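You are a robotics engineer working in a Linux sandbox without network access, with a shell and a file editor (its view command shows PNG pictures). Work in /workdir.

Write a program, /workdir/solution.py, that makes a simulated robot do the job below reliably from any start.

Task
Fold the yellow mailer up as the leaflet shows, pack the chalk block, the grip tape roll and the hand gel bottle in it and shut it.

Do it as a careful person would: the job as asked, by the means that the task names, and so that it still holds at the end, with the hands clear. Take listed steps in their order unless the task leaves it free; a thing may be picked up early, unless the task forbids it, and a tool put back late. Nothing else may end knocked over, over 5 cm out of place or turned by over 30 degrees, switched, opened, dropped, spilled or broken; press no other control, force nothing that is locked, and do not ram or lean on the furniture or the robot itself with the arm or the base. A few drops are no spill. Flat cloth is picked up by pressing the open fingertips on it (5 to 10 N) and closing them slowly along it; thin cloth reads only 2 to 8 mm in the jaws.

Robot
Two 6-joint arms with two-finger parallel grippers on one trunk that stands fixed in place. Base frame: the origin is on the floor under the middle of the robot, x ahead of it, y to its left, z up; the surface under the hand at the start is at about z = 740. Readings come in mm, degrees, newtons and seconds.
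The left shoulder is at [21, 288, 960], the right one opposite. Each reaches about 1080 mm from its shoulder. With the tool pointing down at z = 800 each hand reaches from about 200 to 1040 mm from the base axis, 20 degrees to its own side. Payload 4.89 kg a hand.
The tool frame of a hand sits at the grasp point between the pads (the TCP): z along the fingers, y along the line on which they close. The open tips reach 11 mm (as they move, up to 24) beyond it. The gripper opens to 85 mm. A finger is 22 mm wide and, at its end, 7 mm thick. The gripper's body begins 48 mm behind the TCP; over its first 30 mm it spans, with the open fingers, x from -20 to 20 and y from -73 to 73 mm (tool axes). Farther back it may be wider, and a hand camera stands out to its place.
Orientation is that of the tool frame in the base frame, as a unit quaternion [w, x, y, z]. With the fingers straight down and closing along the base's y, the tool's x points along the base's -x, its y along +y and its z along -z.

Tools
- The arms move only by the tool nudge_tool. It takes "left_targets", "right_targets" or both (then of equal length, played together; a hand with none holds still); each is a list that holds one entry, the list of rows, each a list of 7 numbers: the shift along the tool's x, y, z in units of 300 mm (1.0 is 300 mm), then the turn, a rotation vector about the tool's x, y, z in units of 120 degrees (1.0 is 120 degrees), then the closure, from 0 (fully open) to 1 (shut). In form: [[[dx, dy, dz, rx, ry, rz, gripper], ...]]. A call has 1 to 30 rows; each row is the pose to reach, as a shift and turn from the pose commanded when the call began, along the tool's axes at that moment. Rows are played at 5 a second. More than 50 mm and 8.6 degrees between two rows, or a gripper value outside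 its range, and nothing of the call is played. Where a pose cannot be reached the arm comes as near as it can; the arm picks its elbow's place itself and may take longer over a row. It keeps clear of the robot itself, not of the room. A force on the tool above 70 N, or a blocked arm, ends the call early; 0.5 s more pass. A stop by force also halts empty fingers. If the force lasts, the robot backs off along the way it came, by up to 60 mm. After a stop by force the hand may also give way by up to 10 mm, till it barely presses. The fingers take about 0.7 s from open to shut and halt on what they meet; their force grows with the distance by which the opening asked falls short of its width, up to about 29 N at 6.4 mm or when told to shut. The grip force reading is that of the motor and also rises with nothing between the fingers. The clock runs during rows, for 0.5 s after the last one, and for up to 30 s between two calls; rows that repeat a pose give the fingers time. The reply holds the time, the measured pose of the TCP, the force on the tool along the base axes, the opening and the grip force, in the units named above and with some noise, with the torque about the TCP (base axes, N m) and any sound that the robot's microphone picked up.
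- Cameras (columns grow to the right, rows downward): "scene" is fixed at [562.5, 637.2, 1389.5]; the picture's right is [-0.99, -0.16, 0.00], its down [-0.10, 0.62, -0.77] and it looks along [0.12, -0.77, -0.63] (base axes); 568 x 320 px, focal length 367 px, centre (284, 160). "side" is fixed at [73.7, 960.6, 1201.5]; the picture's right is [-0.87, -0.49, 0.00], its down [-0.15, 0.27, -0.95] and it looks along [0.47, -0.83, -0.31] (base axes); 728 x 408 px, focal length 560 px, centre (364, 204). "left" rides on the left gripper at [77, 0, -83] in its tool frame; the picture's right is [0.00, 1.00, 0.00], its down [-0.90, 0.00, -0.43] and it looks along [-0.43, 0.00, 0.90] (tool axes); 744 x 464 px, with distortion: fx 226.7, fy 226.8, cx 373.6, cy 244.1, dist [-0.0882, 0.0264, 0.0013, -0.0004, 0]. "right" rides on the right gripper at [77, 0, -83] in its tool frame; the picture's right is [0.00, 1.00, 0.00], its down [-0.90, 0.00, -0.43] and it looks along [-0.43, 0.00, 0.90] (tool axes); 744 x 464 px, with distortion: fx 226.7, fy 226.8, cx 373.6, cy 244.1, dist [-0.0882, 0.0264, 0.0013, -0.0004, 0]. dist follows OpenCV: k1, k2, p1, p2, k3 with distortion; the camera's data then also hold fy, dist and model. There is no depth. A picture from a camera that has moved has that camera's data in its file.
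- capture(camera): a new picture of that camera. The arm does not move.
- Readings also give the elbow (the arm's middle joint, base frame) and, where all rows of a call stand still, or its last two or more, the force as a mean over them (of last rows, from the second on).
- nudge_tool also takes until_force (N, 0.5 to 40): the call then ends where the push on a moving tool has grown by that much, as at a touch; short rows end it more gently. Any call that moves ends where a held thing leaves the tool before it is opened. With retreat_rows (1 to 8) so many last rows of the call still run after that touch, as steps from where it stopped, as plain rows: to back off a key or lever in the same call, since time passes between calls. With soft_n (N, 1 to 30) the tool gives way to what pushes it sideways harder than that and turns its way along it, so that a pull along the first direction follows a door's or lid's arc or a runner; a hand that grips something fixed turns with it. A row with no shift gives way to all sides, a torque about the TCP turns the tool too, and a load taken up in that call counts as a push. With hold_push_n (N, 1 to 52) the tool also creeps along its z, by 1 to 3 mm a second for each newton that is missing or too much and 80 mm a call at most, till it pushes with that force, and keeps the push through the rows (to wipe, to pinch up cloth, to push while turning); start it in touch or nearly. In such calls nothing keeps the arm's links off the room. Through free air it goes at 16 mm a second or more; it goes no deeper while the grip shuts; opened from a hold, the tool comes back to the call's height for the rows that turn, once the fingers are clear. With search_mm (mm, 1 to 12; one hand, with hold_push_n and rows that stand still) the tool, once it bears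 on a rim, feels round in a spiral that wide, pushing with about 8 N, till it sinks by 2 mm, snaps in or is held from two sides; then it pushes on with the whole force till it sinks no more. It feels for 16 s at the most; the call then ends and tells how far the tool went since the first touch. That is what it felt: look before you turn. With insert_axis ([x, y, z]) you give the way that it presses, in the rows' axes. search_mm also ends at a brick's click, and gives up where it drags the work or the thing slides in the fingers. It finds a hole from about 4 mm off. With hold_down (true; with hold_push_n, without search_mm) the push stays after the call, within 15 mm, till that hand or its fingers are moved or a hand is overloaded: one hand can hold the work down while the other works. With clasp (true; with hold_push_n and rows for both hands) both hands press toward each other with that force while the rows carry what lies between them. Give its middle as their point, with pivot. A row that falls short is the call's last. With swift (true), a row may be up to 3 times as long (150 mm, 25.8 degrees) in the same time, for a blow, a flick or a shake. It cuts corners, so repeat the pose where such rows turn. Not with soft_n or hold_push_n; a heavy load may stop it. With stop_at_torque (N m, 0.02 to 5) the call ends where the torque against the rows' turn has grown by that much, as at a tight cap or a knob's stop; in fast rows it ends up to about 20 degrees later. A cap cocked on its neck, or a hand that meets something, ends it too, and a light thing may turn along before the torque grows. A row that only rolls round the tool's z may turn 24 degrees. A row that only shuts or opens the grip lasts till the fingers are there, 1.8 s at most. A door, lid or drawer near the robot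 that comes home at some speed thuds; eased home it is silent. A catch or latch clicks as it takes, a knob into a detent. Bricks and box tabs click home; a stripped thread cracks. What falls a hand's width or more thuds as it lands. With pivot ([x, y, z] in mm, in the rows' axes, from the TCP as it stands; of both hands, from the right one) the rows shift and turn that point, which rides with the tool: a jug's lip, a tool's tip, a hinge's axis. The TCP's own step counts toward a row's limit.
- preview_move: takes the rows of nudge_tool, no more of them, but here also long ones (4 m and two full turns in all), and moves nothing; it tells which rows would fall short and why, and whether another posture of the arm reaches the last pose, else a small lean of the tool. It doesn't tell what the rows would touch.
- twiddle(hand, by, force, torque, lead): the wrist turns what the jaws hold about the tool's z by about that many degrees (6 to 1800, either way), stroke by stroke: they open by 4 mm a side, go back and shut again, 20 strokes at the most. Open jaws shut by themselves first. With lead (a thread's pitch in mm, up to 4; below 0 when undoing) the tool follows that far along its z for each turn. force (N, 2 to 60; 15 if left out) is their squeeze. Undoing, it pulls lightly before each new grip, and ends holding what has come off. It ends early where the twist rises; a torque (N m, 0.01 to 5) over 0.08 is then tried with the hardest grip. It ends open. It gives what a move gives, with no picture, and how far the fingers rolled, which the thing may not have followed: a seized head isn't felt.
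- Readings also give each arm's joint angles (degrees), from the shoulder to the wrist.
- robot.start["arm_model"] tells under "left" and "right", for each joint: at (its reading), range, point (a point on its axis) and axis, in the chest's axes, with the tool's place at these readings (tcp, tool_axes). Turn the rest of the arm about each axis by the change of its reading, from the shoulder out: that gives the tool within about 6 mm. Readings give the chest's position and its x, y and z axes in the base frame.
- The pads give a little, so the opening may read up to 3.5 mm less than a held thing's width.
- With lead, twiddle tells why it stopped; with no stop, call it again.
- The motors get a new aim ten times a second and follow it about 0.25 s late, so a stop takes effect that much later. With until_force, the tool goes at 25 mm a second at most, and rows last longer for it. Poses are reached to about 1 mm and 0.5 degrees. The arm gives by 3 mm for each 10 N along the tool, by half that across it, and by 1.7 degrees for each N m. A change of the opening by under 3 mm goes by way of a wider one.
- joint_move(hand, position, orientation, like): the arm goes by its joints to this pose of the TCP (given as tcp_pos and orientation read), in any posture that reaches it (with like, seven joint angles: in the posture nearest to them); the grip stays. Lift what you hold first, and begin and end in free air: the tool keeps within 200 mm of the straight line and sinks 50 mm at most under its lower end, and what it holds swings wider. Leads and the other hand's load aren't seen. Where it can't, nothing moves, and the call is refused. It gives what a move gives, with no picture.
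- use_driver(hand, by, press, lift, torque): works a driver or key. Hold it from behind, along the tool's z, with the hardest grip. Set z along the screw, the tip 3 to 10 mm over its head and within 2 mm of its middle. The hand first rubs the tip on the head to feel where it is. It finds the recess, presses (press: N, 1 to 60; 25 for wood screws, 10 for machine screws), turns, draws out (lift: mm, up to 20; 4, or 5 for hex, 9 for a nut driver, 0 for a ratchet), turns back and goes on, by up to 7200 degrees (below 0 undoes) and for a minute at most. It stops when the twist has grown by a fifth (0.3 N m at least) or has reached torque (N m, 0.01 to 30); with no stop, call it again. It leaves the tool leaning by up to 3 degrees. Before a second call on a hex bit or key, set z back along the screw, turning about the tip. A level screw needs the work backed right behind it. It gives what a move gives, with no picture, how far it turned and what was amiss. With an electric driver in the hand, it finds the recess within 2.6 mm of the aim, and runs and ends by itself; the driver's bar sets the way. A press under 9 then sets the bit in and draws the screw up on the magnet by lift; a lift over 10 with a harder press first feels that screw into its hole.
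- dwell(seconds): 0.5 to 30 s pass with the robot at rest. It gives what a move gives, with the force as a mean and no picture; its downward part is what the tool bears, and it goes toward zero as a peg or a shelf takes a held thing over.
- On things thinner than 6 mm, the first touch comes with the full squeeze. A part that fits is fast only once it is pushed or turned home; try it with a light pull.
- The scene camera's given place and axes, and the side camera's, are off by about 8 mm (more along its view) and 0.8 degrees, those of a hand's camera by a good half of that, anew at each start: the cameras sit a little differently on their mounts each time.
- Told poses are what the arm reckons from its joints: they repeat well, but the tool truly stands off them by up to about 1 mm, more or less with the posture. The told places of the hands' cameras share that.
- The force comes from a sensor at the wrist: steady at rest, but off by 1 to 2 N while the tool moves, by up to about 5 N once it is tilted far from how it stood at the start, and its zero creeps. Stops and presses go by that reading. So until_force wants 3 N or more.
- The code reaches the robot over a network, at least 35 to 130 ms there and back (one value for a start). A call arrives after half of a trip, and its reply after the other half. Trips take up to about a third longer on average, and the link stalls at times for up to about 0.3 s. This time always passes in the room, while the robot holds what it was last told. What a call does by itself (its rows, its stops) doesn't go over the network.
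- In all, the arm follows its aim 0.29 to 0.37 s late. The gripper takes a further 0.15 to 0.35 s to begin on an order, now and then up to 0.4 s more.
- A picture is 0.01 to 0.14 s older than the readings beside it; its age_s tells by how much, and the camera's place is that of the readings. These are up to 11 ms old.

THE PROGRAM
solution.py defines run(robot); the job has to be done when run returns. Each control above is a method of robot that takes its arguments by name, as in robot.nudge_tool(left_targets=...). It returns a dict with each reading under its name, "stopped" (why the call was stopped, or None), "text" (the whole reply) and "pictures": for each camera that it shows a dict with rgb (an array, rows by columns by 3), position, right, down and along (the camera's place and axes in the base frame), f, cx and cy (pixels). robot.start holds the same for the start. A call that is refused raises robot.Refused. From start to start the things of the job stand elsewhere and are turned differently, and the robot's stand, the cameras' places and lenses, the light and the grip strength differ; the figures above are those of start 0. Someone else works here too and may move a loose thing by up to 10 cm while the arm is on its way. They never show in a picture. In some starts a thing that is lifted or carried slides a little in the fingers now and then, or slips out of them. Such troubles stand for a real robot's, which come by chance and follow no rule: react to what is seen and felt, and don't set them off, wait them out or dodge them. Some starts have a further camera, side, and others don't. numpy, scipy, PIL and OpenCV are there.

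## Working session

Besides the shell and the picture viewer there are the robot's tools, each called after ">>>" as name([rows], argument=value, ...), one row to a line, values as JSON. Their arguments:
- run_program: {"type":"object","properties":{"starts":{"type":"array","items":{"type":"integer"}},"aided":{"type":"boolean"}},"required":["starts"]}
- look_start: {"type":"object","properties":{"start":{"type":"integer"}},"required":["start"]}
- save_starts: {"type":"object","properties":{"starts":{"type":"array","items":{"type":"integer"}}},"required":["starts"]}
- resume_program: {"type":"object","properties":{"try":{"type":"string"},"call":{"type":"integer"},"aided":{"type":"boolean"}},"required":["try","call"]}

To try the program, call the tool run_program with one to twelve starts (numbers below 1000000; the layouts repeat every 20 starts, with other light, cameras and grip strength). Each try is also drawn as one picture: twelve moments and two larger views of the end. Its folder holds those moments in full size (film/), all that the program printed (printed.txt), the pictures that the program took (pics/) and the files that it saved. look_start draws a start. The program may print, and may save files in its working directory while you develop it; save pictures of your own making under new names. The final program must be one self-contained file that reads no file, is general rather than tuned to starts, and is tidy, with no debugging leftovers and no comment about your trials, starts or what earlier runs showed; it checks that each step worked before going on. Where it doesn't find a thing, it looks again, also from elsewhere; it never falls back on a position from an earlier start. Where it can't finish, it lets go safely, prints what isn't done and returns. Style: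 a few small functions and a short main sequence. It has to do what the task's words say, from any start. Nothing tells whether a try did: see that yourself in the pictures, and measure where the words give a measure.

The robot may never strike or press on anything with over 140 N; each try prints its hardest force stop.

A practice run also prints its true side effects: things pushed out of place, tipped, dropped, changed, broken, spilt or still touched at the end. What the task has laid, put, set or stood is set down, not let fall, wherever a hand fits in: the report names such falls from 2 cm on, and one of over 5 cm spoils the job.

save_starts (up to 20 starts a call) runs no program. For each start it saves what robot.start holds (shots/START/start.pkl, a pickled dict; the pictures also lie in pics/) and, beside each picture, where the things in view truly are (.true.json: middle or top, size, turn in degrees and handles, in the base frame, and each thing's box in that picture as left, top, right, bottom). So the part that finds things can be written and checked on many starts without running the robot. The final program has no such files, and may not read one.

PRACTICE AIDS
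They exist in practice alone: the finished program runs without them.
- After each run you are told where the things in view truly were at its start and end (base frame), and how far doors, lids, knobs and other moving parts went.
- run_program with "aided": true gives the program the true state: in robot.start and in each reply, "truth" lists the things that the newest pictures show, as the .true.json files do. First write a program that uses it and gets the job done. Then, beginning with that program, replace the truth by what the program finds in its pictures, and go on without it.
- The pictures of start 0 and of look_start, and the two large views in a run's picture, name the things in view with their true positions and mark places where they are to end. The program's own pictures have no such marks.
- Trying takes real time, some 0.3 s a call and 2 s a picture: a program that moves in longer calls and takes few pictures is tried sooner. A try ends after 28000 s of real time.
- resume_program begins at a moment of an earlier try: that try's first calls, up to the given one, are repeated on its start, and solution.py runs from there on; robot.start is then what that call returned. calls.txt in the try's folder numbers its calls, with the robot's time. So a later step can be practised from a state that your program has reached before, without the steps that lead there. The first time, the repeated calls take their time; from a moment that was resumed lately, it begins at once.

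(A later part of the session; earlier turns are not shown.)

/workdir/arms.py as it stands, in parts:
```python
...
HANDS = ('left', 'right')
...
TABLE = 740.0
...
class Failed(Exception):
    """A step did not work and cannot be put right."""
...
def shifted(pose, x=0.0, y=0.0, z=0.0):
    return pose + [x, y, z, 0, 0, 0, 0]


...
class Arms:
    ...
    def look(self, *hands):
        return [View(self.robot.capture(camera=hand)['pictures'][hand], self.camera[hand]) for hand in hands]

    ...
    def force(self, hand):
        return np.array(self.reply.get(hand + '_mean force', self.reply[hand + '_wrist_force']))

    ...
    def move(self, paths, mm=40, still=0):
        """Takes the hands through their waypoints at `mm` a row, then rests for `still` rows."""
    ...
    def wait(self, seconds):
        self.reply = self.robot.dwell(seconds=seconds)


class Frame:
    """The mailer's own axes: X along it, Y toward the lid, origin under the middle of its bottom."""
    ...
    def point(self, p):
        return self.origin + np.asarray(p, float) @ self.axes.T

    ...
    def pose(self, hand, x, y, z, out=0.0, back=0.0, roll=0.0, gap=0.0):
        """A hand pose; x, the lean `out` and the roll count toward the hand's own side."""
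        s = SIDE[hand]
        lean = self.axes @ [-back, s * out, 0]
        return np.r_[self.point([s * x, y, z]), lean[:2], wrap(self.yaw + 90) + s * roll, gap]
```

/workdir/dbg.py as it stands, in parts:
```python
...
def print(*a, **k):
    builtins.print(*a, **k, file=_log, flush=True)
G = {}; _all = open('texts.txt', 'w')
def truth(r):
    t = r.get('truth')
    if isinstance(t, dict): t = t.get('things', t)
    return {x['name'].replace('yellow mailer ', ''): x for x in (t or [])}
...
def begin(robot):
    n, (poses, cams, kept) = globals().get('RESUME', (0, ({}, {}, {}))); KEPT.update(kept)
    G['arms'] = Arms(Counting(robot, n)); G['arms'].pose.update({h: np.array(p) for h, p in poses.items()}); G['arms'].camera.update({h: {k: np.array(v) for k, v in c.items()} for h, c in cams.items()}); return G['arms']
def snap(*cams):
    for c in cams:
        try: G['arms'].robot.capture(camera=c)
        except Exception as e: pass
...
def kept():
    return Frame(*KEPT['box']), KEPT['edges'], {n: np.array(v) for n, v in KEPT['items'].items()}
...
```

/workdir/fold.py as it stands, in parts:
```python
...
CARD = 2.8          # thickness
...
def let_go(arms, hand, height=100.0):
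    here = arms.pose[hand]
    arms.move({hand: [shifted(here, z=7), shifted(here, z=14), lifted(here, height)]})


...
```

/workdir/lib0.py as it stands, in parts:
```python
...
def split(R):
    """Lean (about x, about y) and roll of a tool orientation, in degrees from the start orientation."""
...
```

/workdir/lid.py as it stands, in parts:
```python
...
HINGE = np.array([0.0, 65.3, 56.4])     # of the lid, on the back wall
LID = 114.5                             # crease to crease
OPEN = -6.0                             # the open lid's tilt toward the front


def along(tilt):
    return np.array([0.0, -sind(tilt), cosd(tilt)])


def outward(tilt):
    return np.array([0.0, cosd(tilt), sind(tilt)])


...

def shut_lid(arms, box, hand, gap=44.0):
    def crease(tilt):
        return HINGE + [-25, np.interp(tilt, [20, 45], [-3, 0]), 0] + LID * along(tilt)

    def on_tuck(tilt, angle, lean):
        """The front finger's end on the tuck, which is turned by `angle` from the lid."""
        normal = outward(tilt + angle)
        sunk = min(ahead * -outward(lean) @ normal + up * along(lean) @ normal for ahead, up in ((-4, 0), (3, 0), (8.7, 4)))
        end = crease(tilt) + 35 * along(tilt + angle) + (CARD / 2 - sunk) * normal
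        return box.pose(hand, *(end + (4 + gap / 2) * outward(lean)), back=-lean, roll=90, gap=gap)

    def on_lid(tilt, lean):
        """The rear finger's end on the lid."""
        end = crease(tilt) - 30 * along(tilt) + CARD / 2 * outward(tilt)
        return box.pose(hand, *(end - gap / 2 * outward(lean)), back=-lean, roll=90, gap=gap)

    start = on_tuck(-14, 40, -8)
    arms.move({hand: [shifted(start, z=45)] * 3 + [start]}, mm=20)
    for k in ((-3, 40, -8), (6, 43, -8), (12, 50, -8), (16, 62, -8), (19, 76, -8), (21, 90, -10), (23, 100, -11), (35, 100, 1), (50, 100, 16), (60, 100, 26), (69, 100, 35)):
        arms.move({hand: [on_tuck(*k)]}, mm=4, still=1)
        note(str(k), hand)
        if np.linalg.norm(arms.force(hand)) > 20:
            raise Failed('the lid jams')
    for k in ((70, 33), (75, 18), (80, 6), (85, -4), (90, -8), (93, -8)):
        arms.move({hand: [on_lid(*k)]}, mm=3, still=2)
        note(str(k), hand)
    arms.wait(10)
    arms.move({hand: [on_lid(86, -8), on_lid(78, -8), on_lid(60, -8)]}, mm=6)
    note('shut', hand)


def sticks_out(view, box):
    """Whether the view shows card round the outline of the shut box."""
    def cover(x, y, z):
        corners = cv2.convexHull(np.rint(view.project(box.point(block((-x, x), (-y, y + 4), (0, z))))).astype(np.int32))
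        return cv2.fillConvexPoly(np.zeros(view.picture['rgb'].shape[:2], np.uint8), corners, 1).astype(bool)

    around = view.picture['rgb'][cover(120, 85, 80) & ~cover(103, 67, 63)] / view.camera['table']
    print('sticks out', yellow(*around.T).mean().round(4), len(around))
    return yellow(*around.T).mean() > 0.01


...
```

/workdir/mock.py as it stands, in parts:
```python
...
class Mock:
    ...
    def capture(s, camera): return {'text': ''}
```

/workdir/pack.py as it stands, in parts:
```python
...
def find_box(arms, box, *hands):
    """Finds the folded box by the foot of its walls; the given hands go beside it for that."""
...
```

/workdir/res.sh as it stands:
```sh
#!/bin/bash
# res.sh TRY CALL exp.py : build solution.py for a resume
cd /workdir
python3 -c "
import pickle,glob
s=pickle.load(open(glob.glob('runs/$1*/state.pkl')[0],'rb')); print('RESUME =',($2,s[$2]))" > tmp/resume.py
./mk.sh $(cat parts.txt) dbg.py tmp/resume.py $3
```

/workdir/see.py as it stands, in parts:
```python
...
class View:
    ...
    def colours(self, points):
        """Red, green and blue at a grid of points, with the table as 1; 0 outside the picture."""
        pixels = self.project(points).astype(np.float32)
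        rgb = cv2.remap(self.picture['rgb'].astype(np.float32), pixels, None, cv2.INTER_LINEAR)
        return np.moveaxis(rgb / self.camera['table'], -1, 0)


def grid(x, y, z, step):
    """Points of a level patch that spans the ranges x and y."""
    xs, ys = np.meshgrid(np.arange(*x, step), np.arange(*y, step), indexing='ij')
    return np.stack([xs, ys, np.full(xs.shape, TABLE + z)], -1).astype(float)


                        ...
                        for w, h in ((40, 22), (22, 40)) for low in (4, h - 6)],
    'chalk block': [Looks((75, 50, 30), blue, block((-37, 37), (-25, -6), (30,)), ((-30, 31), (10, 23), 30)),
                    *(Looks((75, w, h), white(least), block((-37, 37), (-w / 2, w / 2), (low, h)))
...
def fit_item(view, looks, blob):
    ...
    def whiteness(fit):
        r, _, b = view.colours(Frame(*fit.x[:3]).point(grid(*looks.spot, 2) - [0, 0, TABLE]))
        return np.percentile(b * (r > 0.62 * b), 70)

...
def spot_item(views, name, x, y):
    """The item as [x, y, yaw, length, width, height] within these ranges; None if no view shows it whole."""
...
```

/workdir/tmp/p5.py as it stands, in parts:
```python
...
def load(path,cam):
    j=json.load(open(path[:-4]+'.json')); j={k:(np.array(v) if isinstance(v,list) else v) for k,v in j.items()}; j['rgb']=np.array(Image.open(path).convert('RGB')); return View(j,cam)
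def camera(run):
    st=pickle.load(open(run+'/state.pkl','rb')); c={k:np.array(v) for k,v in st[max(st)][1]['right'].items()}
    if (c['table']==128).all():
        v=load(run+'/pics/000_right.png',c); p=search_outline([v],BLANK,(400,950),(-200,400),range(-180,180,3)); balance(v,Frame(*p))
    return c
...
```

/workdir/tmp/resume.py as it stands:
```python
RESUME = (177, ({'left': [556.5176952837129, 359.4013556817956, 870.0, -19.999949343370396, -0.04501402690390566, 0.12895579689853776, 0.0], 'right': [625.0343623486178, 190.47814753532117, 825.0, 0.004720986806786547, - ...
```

```bash
cd /workdir; cat > tmp/p12.py <<'E'
import pickle,numpy as np
R=pickle.load(open('tmp/chalk.pkl','rb'))
F={'p%d min%.1f'%(p,k):(lambda r,g,b,p=p,k=k:np.percentile(np.minimum(b,k*r),p)) for p in (80,85,90) for k in (1.1,1.3)}
for k,f in F.items():
    m=sorted((round(f(*c[0])-f(*c[1]),2),p[5:-10]) for p,c in R); print(k,m[:5])
E
python3 tmp/p12.py | sed 's/np.float[0-9]*//g'
```

```text
p80 min1.1 [((0.26), '044_start49/pics/195'), ((0.28), '044_start51/pics/211'), ((0.31), '037_start12/pics/002'), ((0.31), '040_start12/pics/000'), ((0.32), '040_start12/pics/002')]
p80 min1.3 [((0.33), '044_start49/pics/195'), ((0.33), '044_start51/pics/211'), ((0.41), '037_start12/pics/002'), ((0.42), '040_start12/pics/000'), ((0.42), '040_start12/pics/002')]
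p85 min1.1 [((0.27), '044_start49/pics/195'), ((0.3), '044_start51/pics/211'), ((0.34), '037_start0/pics/214'), ((0.34), '053_start68/pics/216'), ((0.35), '044_start51/pics/199')]
p85 min1.3 [((0.33), '053_start60/pics/264'), ((0.34), '044_start49/pics/195'), ((0.35), '044_start51/pics/211'), ((0.38), '053_start65/pics/284'), ((0.4), '053_start60/pics/249')]
p90 min1.1 [((0.29), '053_start78/pics/283'), ((0.31), '040_start26/pics/268'), ((0.32), '044_start49/pics/195'), ((0.32), '044_start51/pics/211'), ((0.33), '053_start78/pics/280')]
p90 min1.3 [((0.1), '053_start78/pics/283'), ((0.15), '053_start65/pics/241'), ((0.15), '053_start78/pics/270'), ((0.15), '053_start78/pics/277'), ((0.16), '053_start65/pics/258')]
```

```bash
cd /workdir; python3 - <<'E'
s=open('see.py').read()
s=s.replace("np.percentile(b * (r > 0.62 * b), 70)","np.percentile(np.minimum(b, 1.2 * r), 82)").replace("((-30, 31), (10, 23), 30)","((-33, 34), (-3, 24), 30)")
open('see.py','w').write(s)
E
cat > tmp/p13.py <<'E'
exec(open('tmp/p5.py').read().split("if __name__")[0]); np.set_printoptions(suppress=True,precision=2,linewidth=200)
import os,re
from multiprocessing import Pool
def job(run):
    c=camera(run); out=[]
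    log=open(run+'/log.txt').read()
    T=np.array([[float(v) for v in m] for m in re.findall(r'gel bottle.*\(\[([-\d.]+), ([-\d.]+), [\d.]+\], ([-\d.]+)\)',log)])
    if not len(T): return out
    ps=sorted(glob.glob(run+'/pics/*_right.png'))
    for p in ps[:4]+[p for p in ps if int(p[-13:-10])>175][:22]:
        v=load(p,c)
        a=spot_item([v],'hand gel bottle',(400,1000),(-520,300))
        if a is None or a[5]!=22: continue
        b=np.r_[Frame(*a[:3]).point([-17,0,0])[:2],a[2]+180]
        d=[np.linalg.norm(T[:,:2]-h[:2],axis=1).min() for h in (a,b)]
        if min(d)>7 or max(d)<11: continue
        hs=(a[:3],b) if d[0]<d[1] else (b,a[:3])
        cs=[v.colours(Frame(*h).point(grid((31,38),(-3,4),17,2)-[0,0,TABLE])) for h in hs]
        f=lambda r,g,b:np.percentile(np.minimum(b,1.2*r),82)
        out.append((round(float(f(*cs[0])-f(*cs[1])),2),round(float(cs[0][2].mean()-cs[1][2].mean()),2),p[5:-10]))
    return out
with Pool(2) as P: R=sum(P.map(job,[r for r in sorted(glob.glob('runs/0*')) if r[5:8] in ('037','040','042','044','053') and os.path.exists(r+'/state.pkl')]),[])
print(len(R),sorted(R)[:12])
E
time python3 tmp/p13.py
```

```text
216 [(0.32, 0.29, '053_start68/pics/197'), (0.33, 0.31, '042_start22/pics/193'), (0.35, 0.33, '044_start47/pics/203'), (0.35, 0.35, '037_start0/pics/009'), (0.37, 0.34, '037_start8/pics/178'), (0.38, 0.45, '053_start65/pics/206'), (0.41, 0.48, '042_start5/pics/203'), (0.42, 0.39, '053_start62/pics/197'), (0.43, 0.39, '053_start63/pics/218'), (0.43, 0.42, '053_start61/pics/009'), (0.44, 0.42, '037_start18/pics/009'), (0.44, 0.43, '044_start49/pics/009')]
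real	0m37.761s
user	1m1.561s
sys	0m11.117s
```

```bash
cd /workdir; for r in runs/053_start* runs/044_start*; do echo "$r $(grep -E '\((60, 100, 26|69, 100, 35|70, 33|75, 18|80, 6)\)' $r/log.txt | sed -E 's/.*F(\[[^]]*\]) g([0-9]+).*fwall=([0-9]+).* lid=([0-9]+).*/\1g\2 f\3 L\4/' | tr '\n' ' ') $(grep -B4 'wall pressed' $r/log.txt | grep seen | sed -E 's/.*\] [0-9]+ //')"; done | cut -c6-230; grep -h "tuck" runs/053_start64/texts.txt | tail -3 | cut -c1-400
```

```text
053_start60 [ 0.  -3.   2.1]g45 f86 L57 [ 0.8 -2.9  1.1]g45 f86 L66 [ 0.3 -2.1  1.1]g45 f86 L68 [0.6 0.1 2.1]g45 f86 L69 [0.4 0.8 2. ]g45 f86 L75  [ 2.4  1.9 -0. ]
053_start61 [-0.6 -3.2  2.4]g45 f86 L59 [ 0.4 -4.2  1.5]g45 f86 L68 [ 0.1 -4.   1.3]g45 f86 L70 [0.4 2.5 1.8]g45 f86 L70 [-0.1  0.3  2.5]g45 f86 L77  [ 1.3  1.5 -0.4]
053_start62 [ 1.  -3.2  4.4]g46 f86 L50 [ 1.  -3.9  5.1]g46 f86 L60 [-0.8 -4.2  5. ]g46 f86 L64 [ 0.8 -1.2  2. ]g46 f86 L69 [-1.6  1.   2.2]g45 f86 L76  [0.4 2.5 0.4]
053_start63 [ 0.2 -2.3  2.9]g44 f84 L56 [-1.8 -2.2  2. ]g44 f84 L64 [-0.3 -2.1  2. ]g44 f84 L66 [-1.8 -1.1  3.1]g46 f84 L70 [-1.8  0.7  3.1]g44 f84 L76  [ 0.8  0.6 -0.2]
053_start64 [-0.5 -2.8  3.6]g45 f86 L52 [ 0.6 -3.5  3.1]g45 f86 L62 [ 2.6 -3.3  4. ]g45 f86 L65 [-1.  -2.1  8.5]g48 f91 L69 [0.6 0.3 2. ]g45 f91 L77  [0.9 0.9 0.4]
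053_start65 [-0.2 -3.   2.7]g44 f86 L58 [-0.6 -4.2  1.5]g44 f86 L68 [-1.3 -3.8  1.5]g44 f86 L69 [-0.6 -0.2  2.4]g45 f86 L71 [-0.1  1.9  2.2]g44 f86 L77  [ 1.8  1.7 -0.2]
053_start66 [ 0.7 -2.7  1.9]g45 f86 L51 [ 1.  -3.   2.1]g45 f86 L61 [ 1.  -4.   2.9]g46 f86 L64 [ 0.7 -2.6  4.2]g45 f86 L70 [0.4 1.1 2.3]g44 f86 L76  [ 2.2 -0.5 -0.3]
053_start68 [ 0.7 -2.8  3.6]g44 f84 L57 [-0.8 -2.7  2.8]g44 f84 L66 [ 0.2 -2.   2.2]g44 f84 L68 [ 0.  -0.4  2.8]g46 f84 L70 [-0.5  1.9  3.1]g44 f84 L76  [ 1.9  2.1 -0.2]
053_start72 [-0.6 -1.4  2.7]g45 f86 L54 [-0.5 -0.7  2.3]g45 f86 L63 [ 0.8 -2.   3.8]g46 f86 L66 [-0.3  0.4  2.8]g44 f86 L71 [-0.2  0.9  3.1]g45 f86 L77  [1.4 1.2 0.1]
053_start74 [ 0.7 -3.1  3.2]g45 f84 L52 [ 3.5 -3.5  2.9]g46 f84 L62 [ 2.6 -4.2  3.6]g46 f84 L65 [ 1.6 -2.2  3. ]g46 f84 L70 [1.1 1.5 2.7]g44 f84 L76  [ 2.6  2.1 -0.5]
053_start77 [-1.9 -1.5  3.8]g45 f84 L51 [-1.8 -2.   2.6]g46 f84 L61 [-2.7 -2.9  3.2]g46 f84 L64 [-1.4 -1.9  3.4]g45 f84 L69 [1.5 0.6 3.7]g44 f84 L75  [ 2.3  2.2 -0.5]
053_start78  
044_start10 [-0.4 -2.4  3.2]g44 f84 L56 [ 0.5 -2.2  2.5]g44 f84 L65 [ 0.2 -2.4  2. ]g44 f84 L68 [ 1.2 -0.9  2.9]g46 f84 L68 [-1.5 -1.3  3.1]g44 f84 L76  [2.  0.7 0.2]
044_start33  
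044_start47 [ 1.1 -3.5  4.4]g44 f86 L57 [-0.5 -3.4  3.6]g44 f86 L67 [ 1.3 -3.2  2.8]g44 f86 L68 [ 1.2 -0.1  3.9]g44 f86 L69 [1.2 0.1 3.9]g44 f86 L75  [0.4 0.9 0.1]
044_start49 [ 2.1 -2.9  2. ]g44 f86 L54 [ 3.6 -3.5  1.9]g45 f86 L62 [ 2.3 -4.7  3.5]g46 f86 L65 [ 1.9 -2.6  2.3]g46 f86 L71 [2.3 0.8 1.3]g44 f86 L77  [ 2.   2.  -0.3]
044_start51 [-2.7 -1.9  3.7]g45 f86 L53 [-3.2 -3.3  3.5]g45 f86 L63 [-2.9 -3.2  4.4]g45 f86 L66 [-1.5 -0.4  3.4]g44 f86 L71 [-0.6  0.3  2.6]g44 f86 L76  [ 2.2  0.3 -0.5]
044_start55 [ 1.1 -2.3  2.7]g44 f86 L53 [ 1.  -1.   2.1]g45 f86 L62 [ 1.1 -3.3  4.3]g46 f86 L65 [ 1.  -0.2  3.1]g44 f86 L70 [0.7 1.2 3.2]g44 f86 L76  [0.6 2.4 0.6]
044_start56  
044_start59 [-0.6 -2.2  2.9]g45 f85 L52 [-0.1 -1.2  2.5]g45 f85 L62 [-1.7 -3.4  3.6]g45 f85 L65 [ 0.3 -1.2  1.8]g45 f85 L70 [-0.7  1.7  2.4]g44 f85 L76  [ 2.3  2.7 -0.6]
```

```bash
cd /workdir; python3 - <<'E'
s=open('lid.py').read()
old=s[s.index("def shut_lid"):s.index("def sticks_out")]
new='''def shut_lid(arms, box, hand, gap=44.0):
    """The front finger curls the tuck under and leads it in behind the front wall; the rear finger presses the lid home."""
    def crease(tilt):
        return HINGE + [-25, np.interp(tilt, [20, 45], [-3, 0]), 0] + LID * along(tilt)

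    def on_tuck(tilt, angle, lean):
        """The front finger's end on the tuck, which is turned by `angle` from the lid."""
        normal = outward(tilt + angle)
        sunk = min(ahead * -outward(lean) @ normal + up * along(lean) @ normal for ahead, up in ((-4, 0), (3, 0), (8.7, 4)))
        end = crease(tilt) + 35 * along(tilt + angle) + (CARD / 2 - sunk) * normal
        return box.pose(hand, *(end + (4 + gap / 2) * outward(lean)), back=-lean, roll=90, gap=gap)

    def on_lid(tilt, inset, lean):
        """The rear finger's end on the lid, `inset` from the tuck's crease."""
        end = crease(tilt) - inset * along(tilt) + CARD / 2 * outward(tilt)
        return box.pose(hand, *(end - gap / 2 * outward(lean)), back=-lean, roll=90, gap=gap)

    start = on_tuck(-14, 40, -8)
    arms.move({hand: [shifted(start, z=45)] * 3 + [start]}, mm=20)
    for stage in CURLING:
        arms.move({hand: [on_tuck(*stage)]}, mm=4, still=1)
        note(str(stage), hand)
        if np.linalg.norm(arms.force(hand)) > 20:
            raise Failed('the lid jams')
    for stage in CLOSING:
        arms.move({hand: [on_lid(*stage)]}, mm=3, still=2)
        note(str(stage), hand)
    arms.wait(10)
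    arms.move({hand: [on_lid(tilt, 30, -8) for tilt in (86, 78, 60)]}, mm=6)
    note('shut', hand)


'''
s=s.replace(old,new)
s=s.replace("""OPEN = -6.0                             # the open lid's tilt toward the front
""","""OPEN = -6.0                             # the open lid's tilt toward the front
# the lid's tilt, the tuck's angle and the hand's lean
CURLING = ((-3, 40, -8), (6, 43, -8), (12, 50, -8), (16, 62, -8), (19, 76, -8), (21, 90, -10), (23, 100, -11), (35, 100, 1),
           (50, 100, 16), (60, 100, 26), (69, 100, 35))
# the lid's tilt, how far behind the tuck's crease it is pressed and the hand's lean
CLOSING = ((71, 31, 31), (75, 35, 21), (79, 37, 12), (83, 37, 3), (87, 34, -4), (90, 30, -8), (93, 30, -8))
""")
open('lid.py','w').write(s)
E
cat > e19.py <<'E'
def run(robot):
    global note
    arms = begin(robot); box, edges, items = kept(); G['box'] = box
    n0 = note
    def note(tag, *h):
        if eval(tag.replace('shut','(99,)'))[0] >= 60:
            snap('right'); r = G['arms'].robot.capture(camera='scene'); t = truth(r); print({k: (v.get('centre'), v.get('now')) for k, v in t.items() if 'tuck' in k or 'lid' in k or k == 'front wall'})
        n0(tag, *h)
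    shut_lid(arms, box, 'left')
    let_go(arms, 'right')
    box = find_box(arms, box, *HANDS)
    print([sticks_out(view, box) for view in arms.look(*HANDS)])
E
./res.sh 053_start64 239 e19.py; grep -n "" runs/053_start64/calls.txt | sed -n '274,284p' | cut -c1-150
```

```text
(no output)
```

```bash
cd /workdir; wc -l runs/053_start64/calls.txt; sed -n '234,244p' runs/053_start64/calls.txt | cut -c1-120
```

```text
272 runs/053_start64/calls.txt
234 530.5 s nudge_tool
235 533.5 s nudge_tool
236 533.6 s capture
237 537.9 s nudge_tool
238 540.1 s nudge_tool
239 541.4 s nudge_tool
240 544.5 s nudge_tool
241 547.0 s nudge_tool
242 549.3 s nudge_tool
243 551.2 s nudge_tool
244 553.0 s nudge_tool
```

>>> resume_program(try="053_start64", call=239, aided=true)

```text
start 64: the program ran to its end; ended at 599 s after 49 calls; force stops 0; side effects: none; picture: runs/054_start64/film.png
truly, at the start (base frame, mm): yellow mailer middle [629.0, 134.0, 741.0], turned -81.0 degrees; chalk block middle [645.0, -215.0, 755.0], turned -115.0 degrees; yellow mailer inside top [633.0, 135.0, 743.0], turned -81.0 degrees; grip tape roll middle [811.0, -24.0, 752.0], turned -62.0 degrees; hand gel bottle middle [804.0, -195.0, 751.0], turned 62.0 degrees; yellow mailer left back ear middle [695.0, 267.0, 741.0], turned to 0.0 degrees (shut 90.0, open 0.0); yellow mailer left wall top middle [606.0, 289.0, 741.0], turned to 0.0 degrees (shut 90.0, open 0.0); yellow mailer left outer wall middle [610.0, 259.0, 741.0], turned to -0.0 degrees (shut 90.0, open 0.0); yellow mailer left inner wall middle [601.0, 319.0, 741.0], turned to 0.0 degrees (shut 90.0, open 0.0); yellow mailer left lid wing middle [784.0, 267.0, 741.0], turned to 0.0 degrees (shut 90.0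, open 0.0); yellow mailer left front ear middle [527.0, 241.0, 741.0], turned to -0.0 degrees (shut 90.0, open 0.0); yellow mailer back wall middle [715.0, 147.0, 741.0], turned to -0.0 degrees (shut 90.0, open 0.0); vinyl hand weight middle [644.0, -390.0, 764.0], turned 0.0 degrees; yellow mailer right inner wall middle [658.0, -51.0, 741.0], turned to 0.0 degrees (shut 90.0, open 0.0); scrap tray middle [716.0, 465.0, 752.0], turned -90.0 degrees; vinyl hand weight middle [556.0, -390.0, 761.0], turned 0.0 degrees
truly, at the end (base frame, mm): yellow mailer middle [571.0, 41.0, 741.0], turned -89.0 degrees; chalk block middle [579.0, 51.0, 758.0], turned -179.0 degrees; yellow mailer inside top [575.0, 41.0, 743.0], turned -89.0 degrees; grip tape roll middle [570.0, -11.0, 755.0], turned 1.0 degrees; hand gel bottle middle [577.0, 99.0, 754.0], turned 2.0 degrees; yellow mailer left wall top middle [570.0, 136.0, 797.0], turned to 87.5 degrees (shut 90.0, open 0.0); yellow mailer right wall top middle [572.0, -54.0, 797.0], turned to 86.3 degrees (shut 90.0, open 0.0); yellow mailer left front ear middle [535.0, 136.0, 770.0], turned to 89.5 degrees (shut 90.0, open 0.0); yellow mailer right front ear middle [537.0, -54.0, 770.0], turned to 89.5 degrees (shut 90.0, open 0.0); yellow mailer left outer wall middle [570.0, 140.0, 769.0], turned to 89.5 degrees (shut 90.0, open 0.0); yellow mailer right outer wall middle [572.0, -58.0, 769.0], turned to 89.5 degrees (shut 90.0, open 0.0); yellow mailer left inner wall middle [570.0, 132.0, 770.0], turned to 91.7 degrees (shut 90.0, open 0.0); yellow mailer left lid wing middle [572.0, 128.0, 774.0], turned to 88.9 degrees (shut 90.0, open 0.0); yellow mailer right inner wall middle [572.0, -50.0, 770.0], turned to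 93.0 degrees (shut 90.0, open 0.0); yellow mailer right lid wing middle [574.0, -46.0, 774.0], turned to 88.9 degrees (shut 90.0, open 0.0); yellow mailer left back ear middle [603.0, 136.0, 768.0], turned to 89.5 degrees (shut 90.0, open 0.0)
truly, parts that move: yellow mailer left back ear turns from 90 (shut) to 0 (open) degrees: 0 at the start, -27.8 to 143.5 on the way, 89.5 at the end; yellow mailer left wall top turns from 90 (shut) to 0 (open) degrees: 0 at the start, 0 to 97.7 on the way, 87.5 at the end; yellow mailer left outer wall turns from 90 (shut) to 0 (open) degrees: -0 at the start, -0 to 90.5 on the way, 89.5 at the end; yellow mailer left inner wall turns from 90 (shut) to 0 (open) degrees: 0 at the start, 0 to 107.3 on the way, 91.7 at the end; yellow mailer left lid wing turns from 90 (shut) to 0 (open) degrees: 0 at the start, 0 to 152.9 on the way, 88.9 at the end; yellow mailer left front ear turns from 90 (shut) to 0 (open) degrees: -0 at the start, -27.9 to 146.4 on the way, 89.5 at the end; yellow mailer back wall turns from 90 (shut) to 0 (open) degrees: -0 at the start, -0.5 to 147.8 on the way, 89.1 at the end; yellow mailer right inner wall turns from 90 (shut) to 0 (open) degrees: 0 at the start, 0 to 109.3 on the way, 93 at the end
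```

```bash
cd /workdir; cut -c1-230 runs/054_start64/log.txt | tail -32
```

```text
#244 (16, 62, -8) t553 | l [ 24  23 173] d[-0.7 -0.1  1.1] F[-0.9  1.1  3.2] g45 | bwall=91 fwall=86 llwing=88 lid=13 rbear=90 rfear=90 riwall=93 rlwing=86 rowall=90 rwtop=86 tflap=62 [571.0, 41.0, 741.0] -90.0
#245 (19, 76, -8) t555 | l [ 24  16 163] d[-0.7 -0.   2.3] F[-1.7 -0.2  4.9] g45 | bwall=91 fwall=86 llwing=88 lid=16 rbear=90 rfear=90 riwall=93 rlwing=86 rowall=90 rwtop=86 tflap=74 [571.0, 41.0, 741.0] -90.0
#246 (21, 90, -10) t556 | l [ 24  14 152] d[-0.7  0.5  2.3] F[-0.1 -1.2  5.7] g46 | bwall=91 fwall=86 llwing=88 lid=18 rbear=90 rfear=90 riwall=93 rlwing=86 rowall=90 rwtop=86 tflap=89 [571.0, 41.0, 741.0] -90.0
#247 (23, 100, -11) t558 | l [ 24  12 143] d[-0.7  0.5  2. ] F[-1.5 -1.1  5.7] g46 | bwall=91 fwall=86 llwing=88 lid=20 rbear=90 rfear=90 riwall=93 rlwing=86 rowall=90 rwtop=86 tflap=101 [571.0, 41.0, 741.0] -90.0
#248 (35, 100, 1) t560 | l [ 24  -3 131] d[-0.7 -0.1  2.4] F[-0.5 -1.6  4. ] g46 | bwall=91 fwall=86 llwing=88 lid=32 rbear=90 rfear=90 riwall=93 rlwing=86 rowall=90 rwtop=86 tflap=104 [571.0, 41.0, 741.0] -90.0
#249 (50, 100, 16) t562 | l [ 24 -19 110] d[-0.8 -0.9  1. ] F[ 1.5 -1.7  3.3] g45 | bwall=91 fwall=86 llwing=88 lid=44 rbear=90 rfear=90 riwall=93 rlwing=87 rowall=90 rwtop=86 tflap=109 [571.0, 41.0, 741.0] -90.0
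{'right lid wing': ([571.0, -47.0, 816.0], 87.9), 'tuck flap': ([531.0, 40.0, 842.0], 110.3), 'lid': ([583.0, 41.0, 831.0], 51.6), 'front wall': ([510.0, 40.0, 769.0], 85.5), 'left lid wing': ([569.0, 129.0, 816.0], 87.7)}
#252 (60, 100, 26) t564 | l [ 24 -27  95] d[-0.9 -0.4  1.5] F[ 1.  -1.8  3.5] g46 | bwall=91 fwall=86 llwing=88 lid=52 rbear=90 rfear=90 riwall=93 rlwing=88 rowall=90 rwtop=86 tflap=110 [571.0, 41.0, 741.0] -90.0
{'tuck flap': ([524.0, 40.0, 825.0], 110.7), 'right lid wing': ([568.0, -47.0, 805.0], 88.1), 'lid': ([578.0, 41.0, 823.0], 61.5), 'front wall': ([510.0, 40.0, 769.0], 85.5), 'left lid wing': ([567.0, 128.0, 805.0], 88.0)}
#255 (69, 100, 35) t566 | l [ 24 -32  80] d[-0.7 -0.8  1.4] F[ 0.1 -3.1  3.7] g45 | bwall=91 fwall=86 llwing=88 lid=62 rbear=90 rfear=90 riwall=93 rlwing=88 rowall=90 rwtop=86 tflap=111 [571.0, 41.0, 741.0] -90.0
{'tuck flap': ([522.0, 40.0, 818.0], 108.8), 'right lid wing': ([568.0, -47.0, 801.0], 88.2), 'lid': ([576.0, 41.0, 819.0], 65.4), 'front wall': ([510.0, 40.0, 769.0], 85.5), 'left lid wing': ([567.0, 128.0, 801.0], 88.1)}
#258 (71, 31, 31) t568 | l [ 25 -32  75] d[-0.2 -0.2  1.7] F[ 0.1 -4.2  4.3] g45 | bwall=91 fwall=86 llwing=88 lid=65 rbear=90 rfear=90 riwall=93 rlwing=88 rowall=90 rwtop=86 tflap=109 [571.0, 41.0, 741.0] -90.0
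{'right lid wing': ([568.0, -47.0, 797.0], 88.4), 'tuck flap': ([520.0, 40.0, 810.0], 105.1), 'lid': ([575.0, 41.0, 815.0], 69.9), 'front wall': ([510.0, 40.0, 769.0], 85.5), 'left lid wing': ([567.0, 128.0, 797.0], 88.2)}
#261 (75, 35, 21) t570 | l [ 25 -33  72] d[-0.2 -0.9  1.8] F[ 1.3 -4.8  3. ] g45 | bwall=91 fwall=86 llwing=88 lid=70 rbear=90 rfear=90 riwall=93 rlwing=88 rowall=90 rwtop=86 tflap=105 [572.0, 41.0, 741.0] -90.0
{'right lid wing': ([569.0, -47.0, 792.0], 88.5), 'tuck flap': ([517.0, 40.0, 801.0], 97.9), 'lid': ([575.0, 41.0, 811.0], 75.4), 'front wall': ([511.0, 40.0, 769.0], 85.5), 'left lid wing': ([568.0, 128.0, 792.0], 88.4)}
#264 (79, 37, 12) t571 | l [ 25 -33  71] d[-0.1 -1.1  2.7] F[ 0.7 -6.1  4.1] g45 | bwall=90 fwall=86 llwing=88 lid=75 rbear=90 rfear=90 riwall=93 rlwing=88 rowall=90 rwtop=86 tflap=98 [572.0, 41.0, 741.0] -90.0
   #265: stopped in row 4 (left hand): the held thing left the tool; the commanded pose is now the measured one
{'right lid wing': ([571.0, -46.0, 787.0], 88.5), 'tuck flap': ([516.0, 41.0, 792.0], 93.6), 'lid': ([575.0, 41.0, 806.0], 81.4), 'front wall': ([510.0, 40.0, 769.0], 85.5), 'left lid wing': ([569.0, 129.0, 787.0], 88.5)}
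#268 (83, 37, 3) t574 | l [ 25 -33  68] d[-0.5  0.6  1.7] F[-0.2 -1.3  4. ] g45 | bwall=89 fwall=86 llwing=88 lid=81 rbear=90 rfear=90 riwall=93 rlwing=88 rowall=90 rwtop=86 tflap=94 [571.0, 41.0, 741.0] -89.0
   #269: stopped in row 4 (left hand): the held thing left the tool; the commanded pose is now the measured one
{'right lid wing': ([572.0, -46.0, 779.0], 88.7), 'lid': ([574.0, 41.0, 799.0], 88.9), 'tuck flap': ([515.0, 40.0, 777.0], 89.5), 'front wall': ([510.0, 40.0, 769.0], 85.5), 'left lid wing': ([571.0, 128.0, 779.0], 88.7)}
#272 (87, 34, -4) t577 | l [ 26 -37  62] d[ 0.6  0.2 -1.3] F[ 0.1 -0.   2.2] g44 | bwall=89 fwall=86 llwing=89 lid=89 rbear=90 rfear=90 riwall=93 rlwing=89 rowall=90 rwtop=86 tflap=90 [571.0, 41.0, 741.0] -89.0
{'right lid wing': ([573.0, -46.0, 775.0], 88.8), 'lid': ([574.0, 41.0, 795.0], 92.3), 'tuck flap': ([516.0, 40.0, 770.0], 86.7), 'front wall': ([510.0, 40.0, 769.0], 85.5), 'left lid wing': ([572.0, 128.0, 775.0], 88.8)}
#275 (90, 30, -8) t578 | l [ 25 -40  60] d[ 0.4  0.5 -1.1] F[-0.5  1.5  2.7] g44 | bwall=89 fwall=86 llwing=89 lid=92 rbear=90 rfear=90 riwall=93 rlwing=89 rowall=90 rwtop=86 tflap=87 [571.0, 41.0, 741.0] -89.0
{'right lid wing': ([574.0, -46.0, 774.0], 88.9), 'lid': ([574.0, 41.0, 794.0], 93.3), 'tuck flap': ([516.0, 40.0, 768.0], 85.9), 'front wall': ([510.0, 40.0, 769.0], 85.5), 'left lid wing': ([572.0, 128.0, 774.0], 88.9)}
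#278 (93, 30, -8) t580 | l [ 26 -39  58] d[0.7 1.5 1.2] F[-0.9  1.4  8.2] g45 | bwall=89 fwall=86 llwing=89 lid=93 rbear=90 rfear=90 riwall=93 rlwing=89 rowall=90 rwtop=86 tflap=86 [571.0, 41.0, 741.0] -89.0
{'right lid wing': ([574.0, -46.0, 774.0], 88.9), 'lid': ([573.0, 41.0, 794.0], 93.2), 'tuck flap': ([516.0, 40.0, 768.0], 85.9), 'front wall': ([510.0, 40.0, 769.0], 85.5)}
#282 shut t593 | l [ 25 -29 101] d[ 0.3  0.2 -1.8] F[-0.5  0.  -0.4] g44 | bwall=89 fwall=86 lwtop=88 lid=93 rbear=90 rfear=90 riwall=93 rlwing=89 rowall=90 rwtop=86 tflap=86 [571.0, 41.0, 741.0] -89.0
#286 seen [571.9  42.7 -89.4] 127 [ 0.9  1.7 -0.4]
sticks out 0.0001 9304
sticks out 0.0001 9301
[np.False_, np.False_]
```

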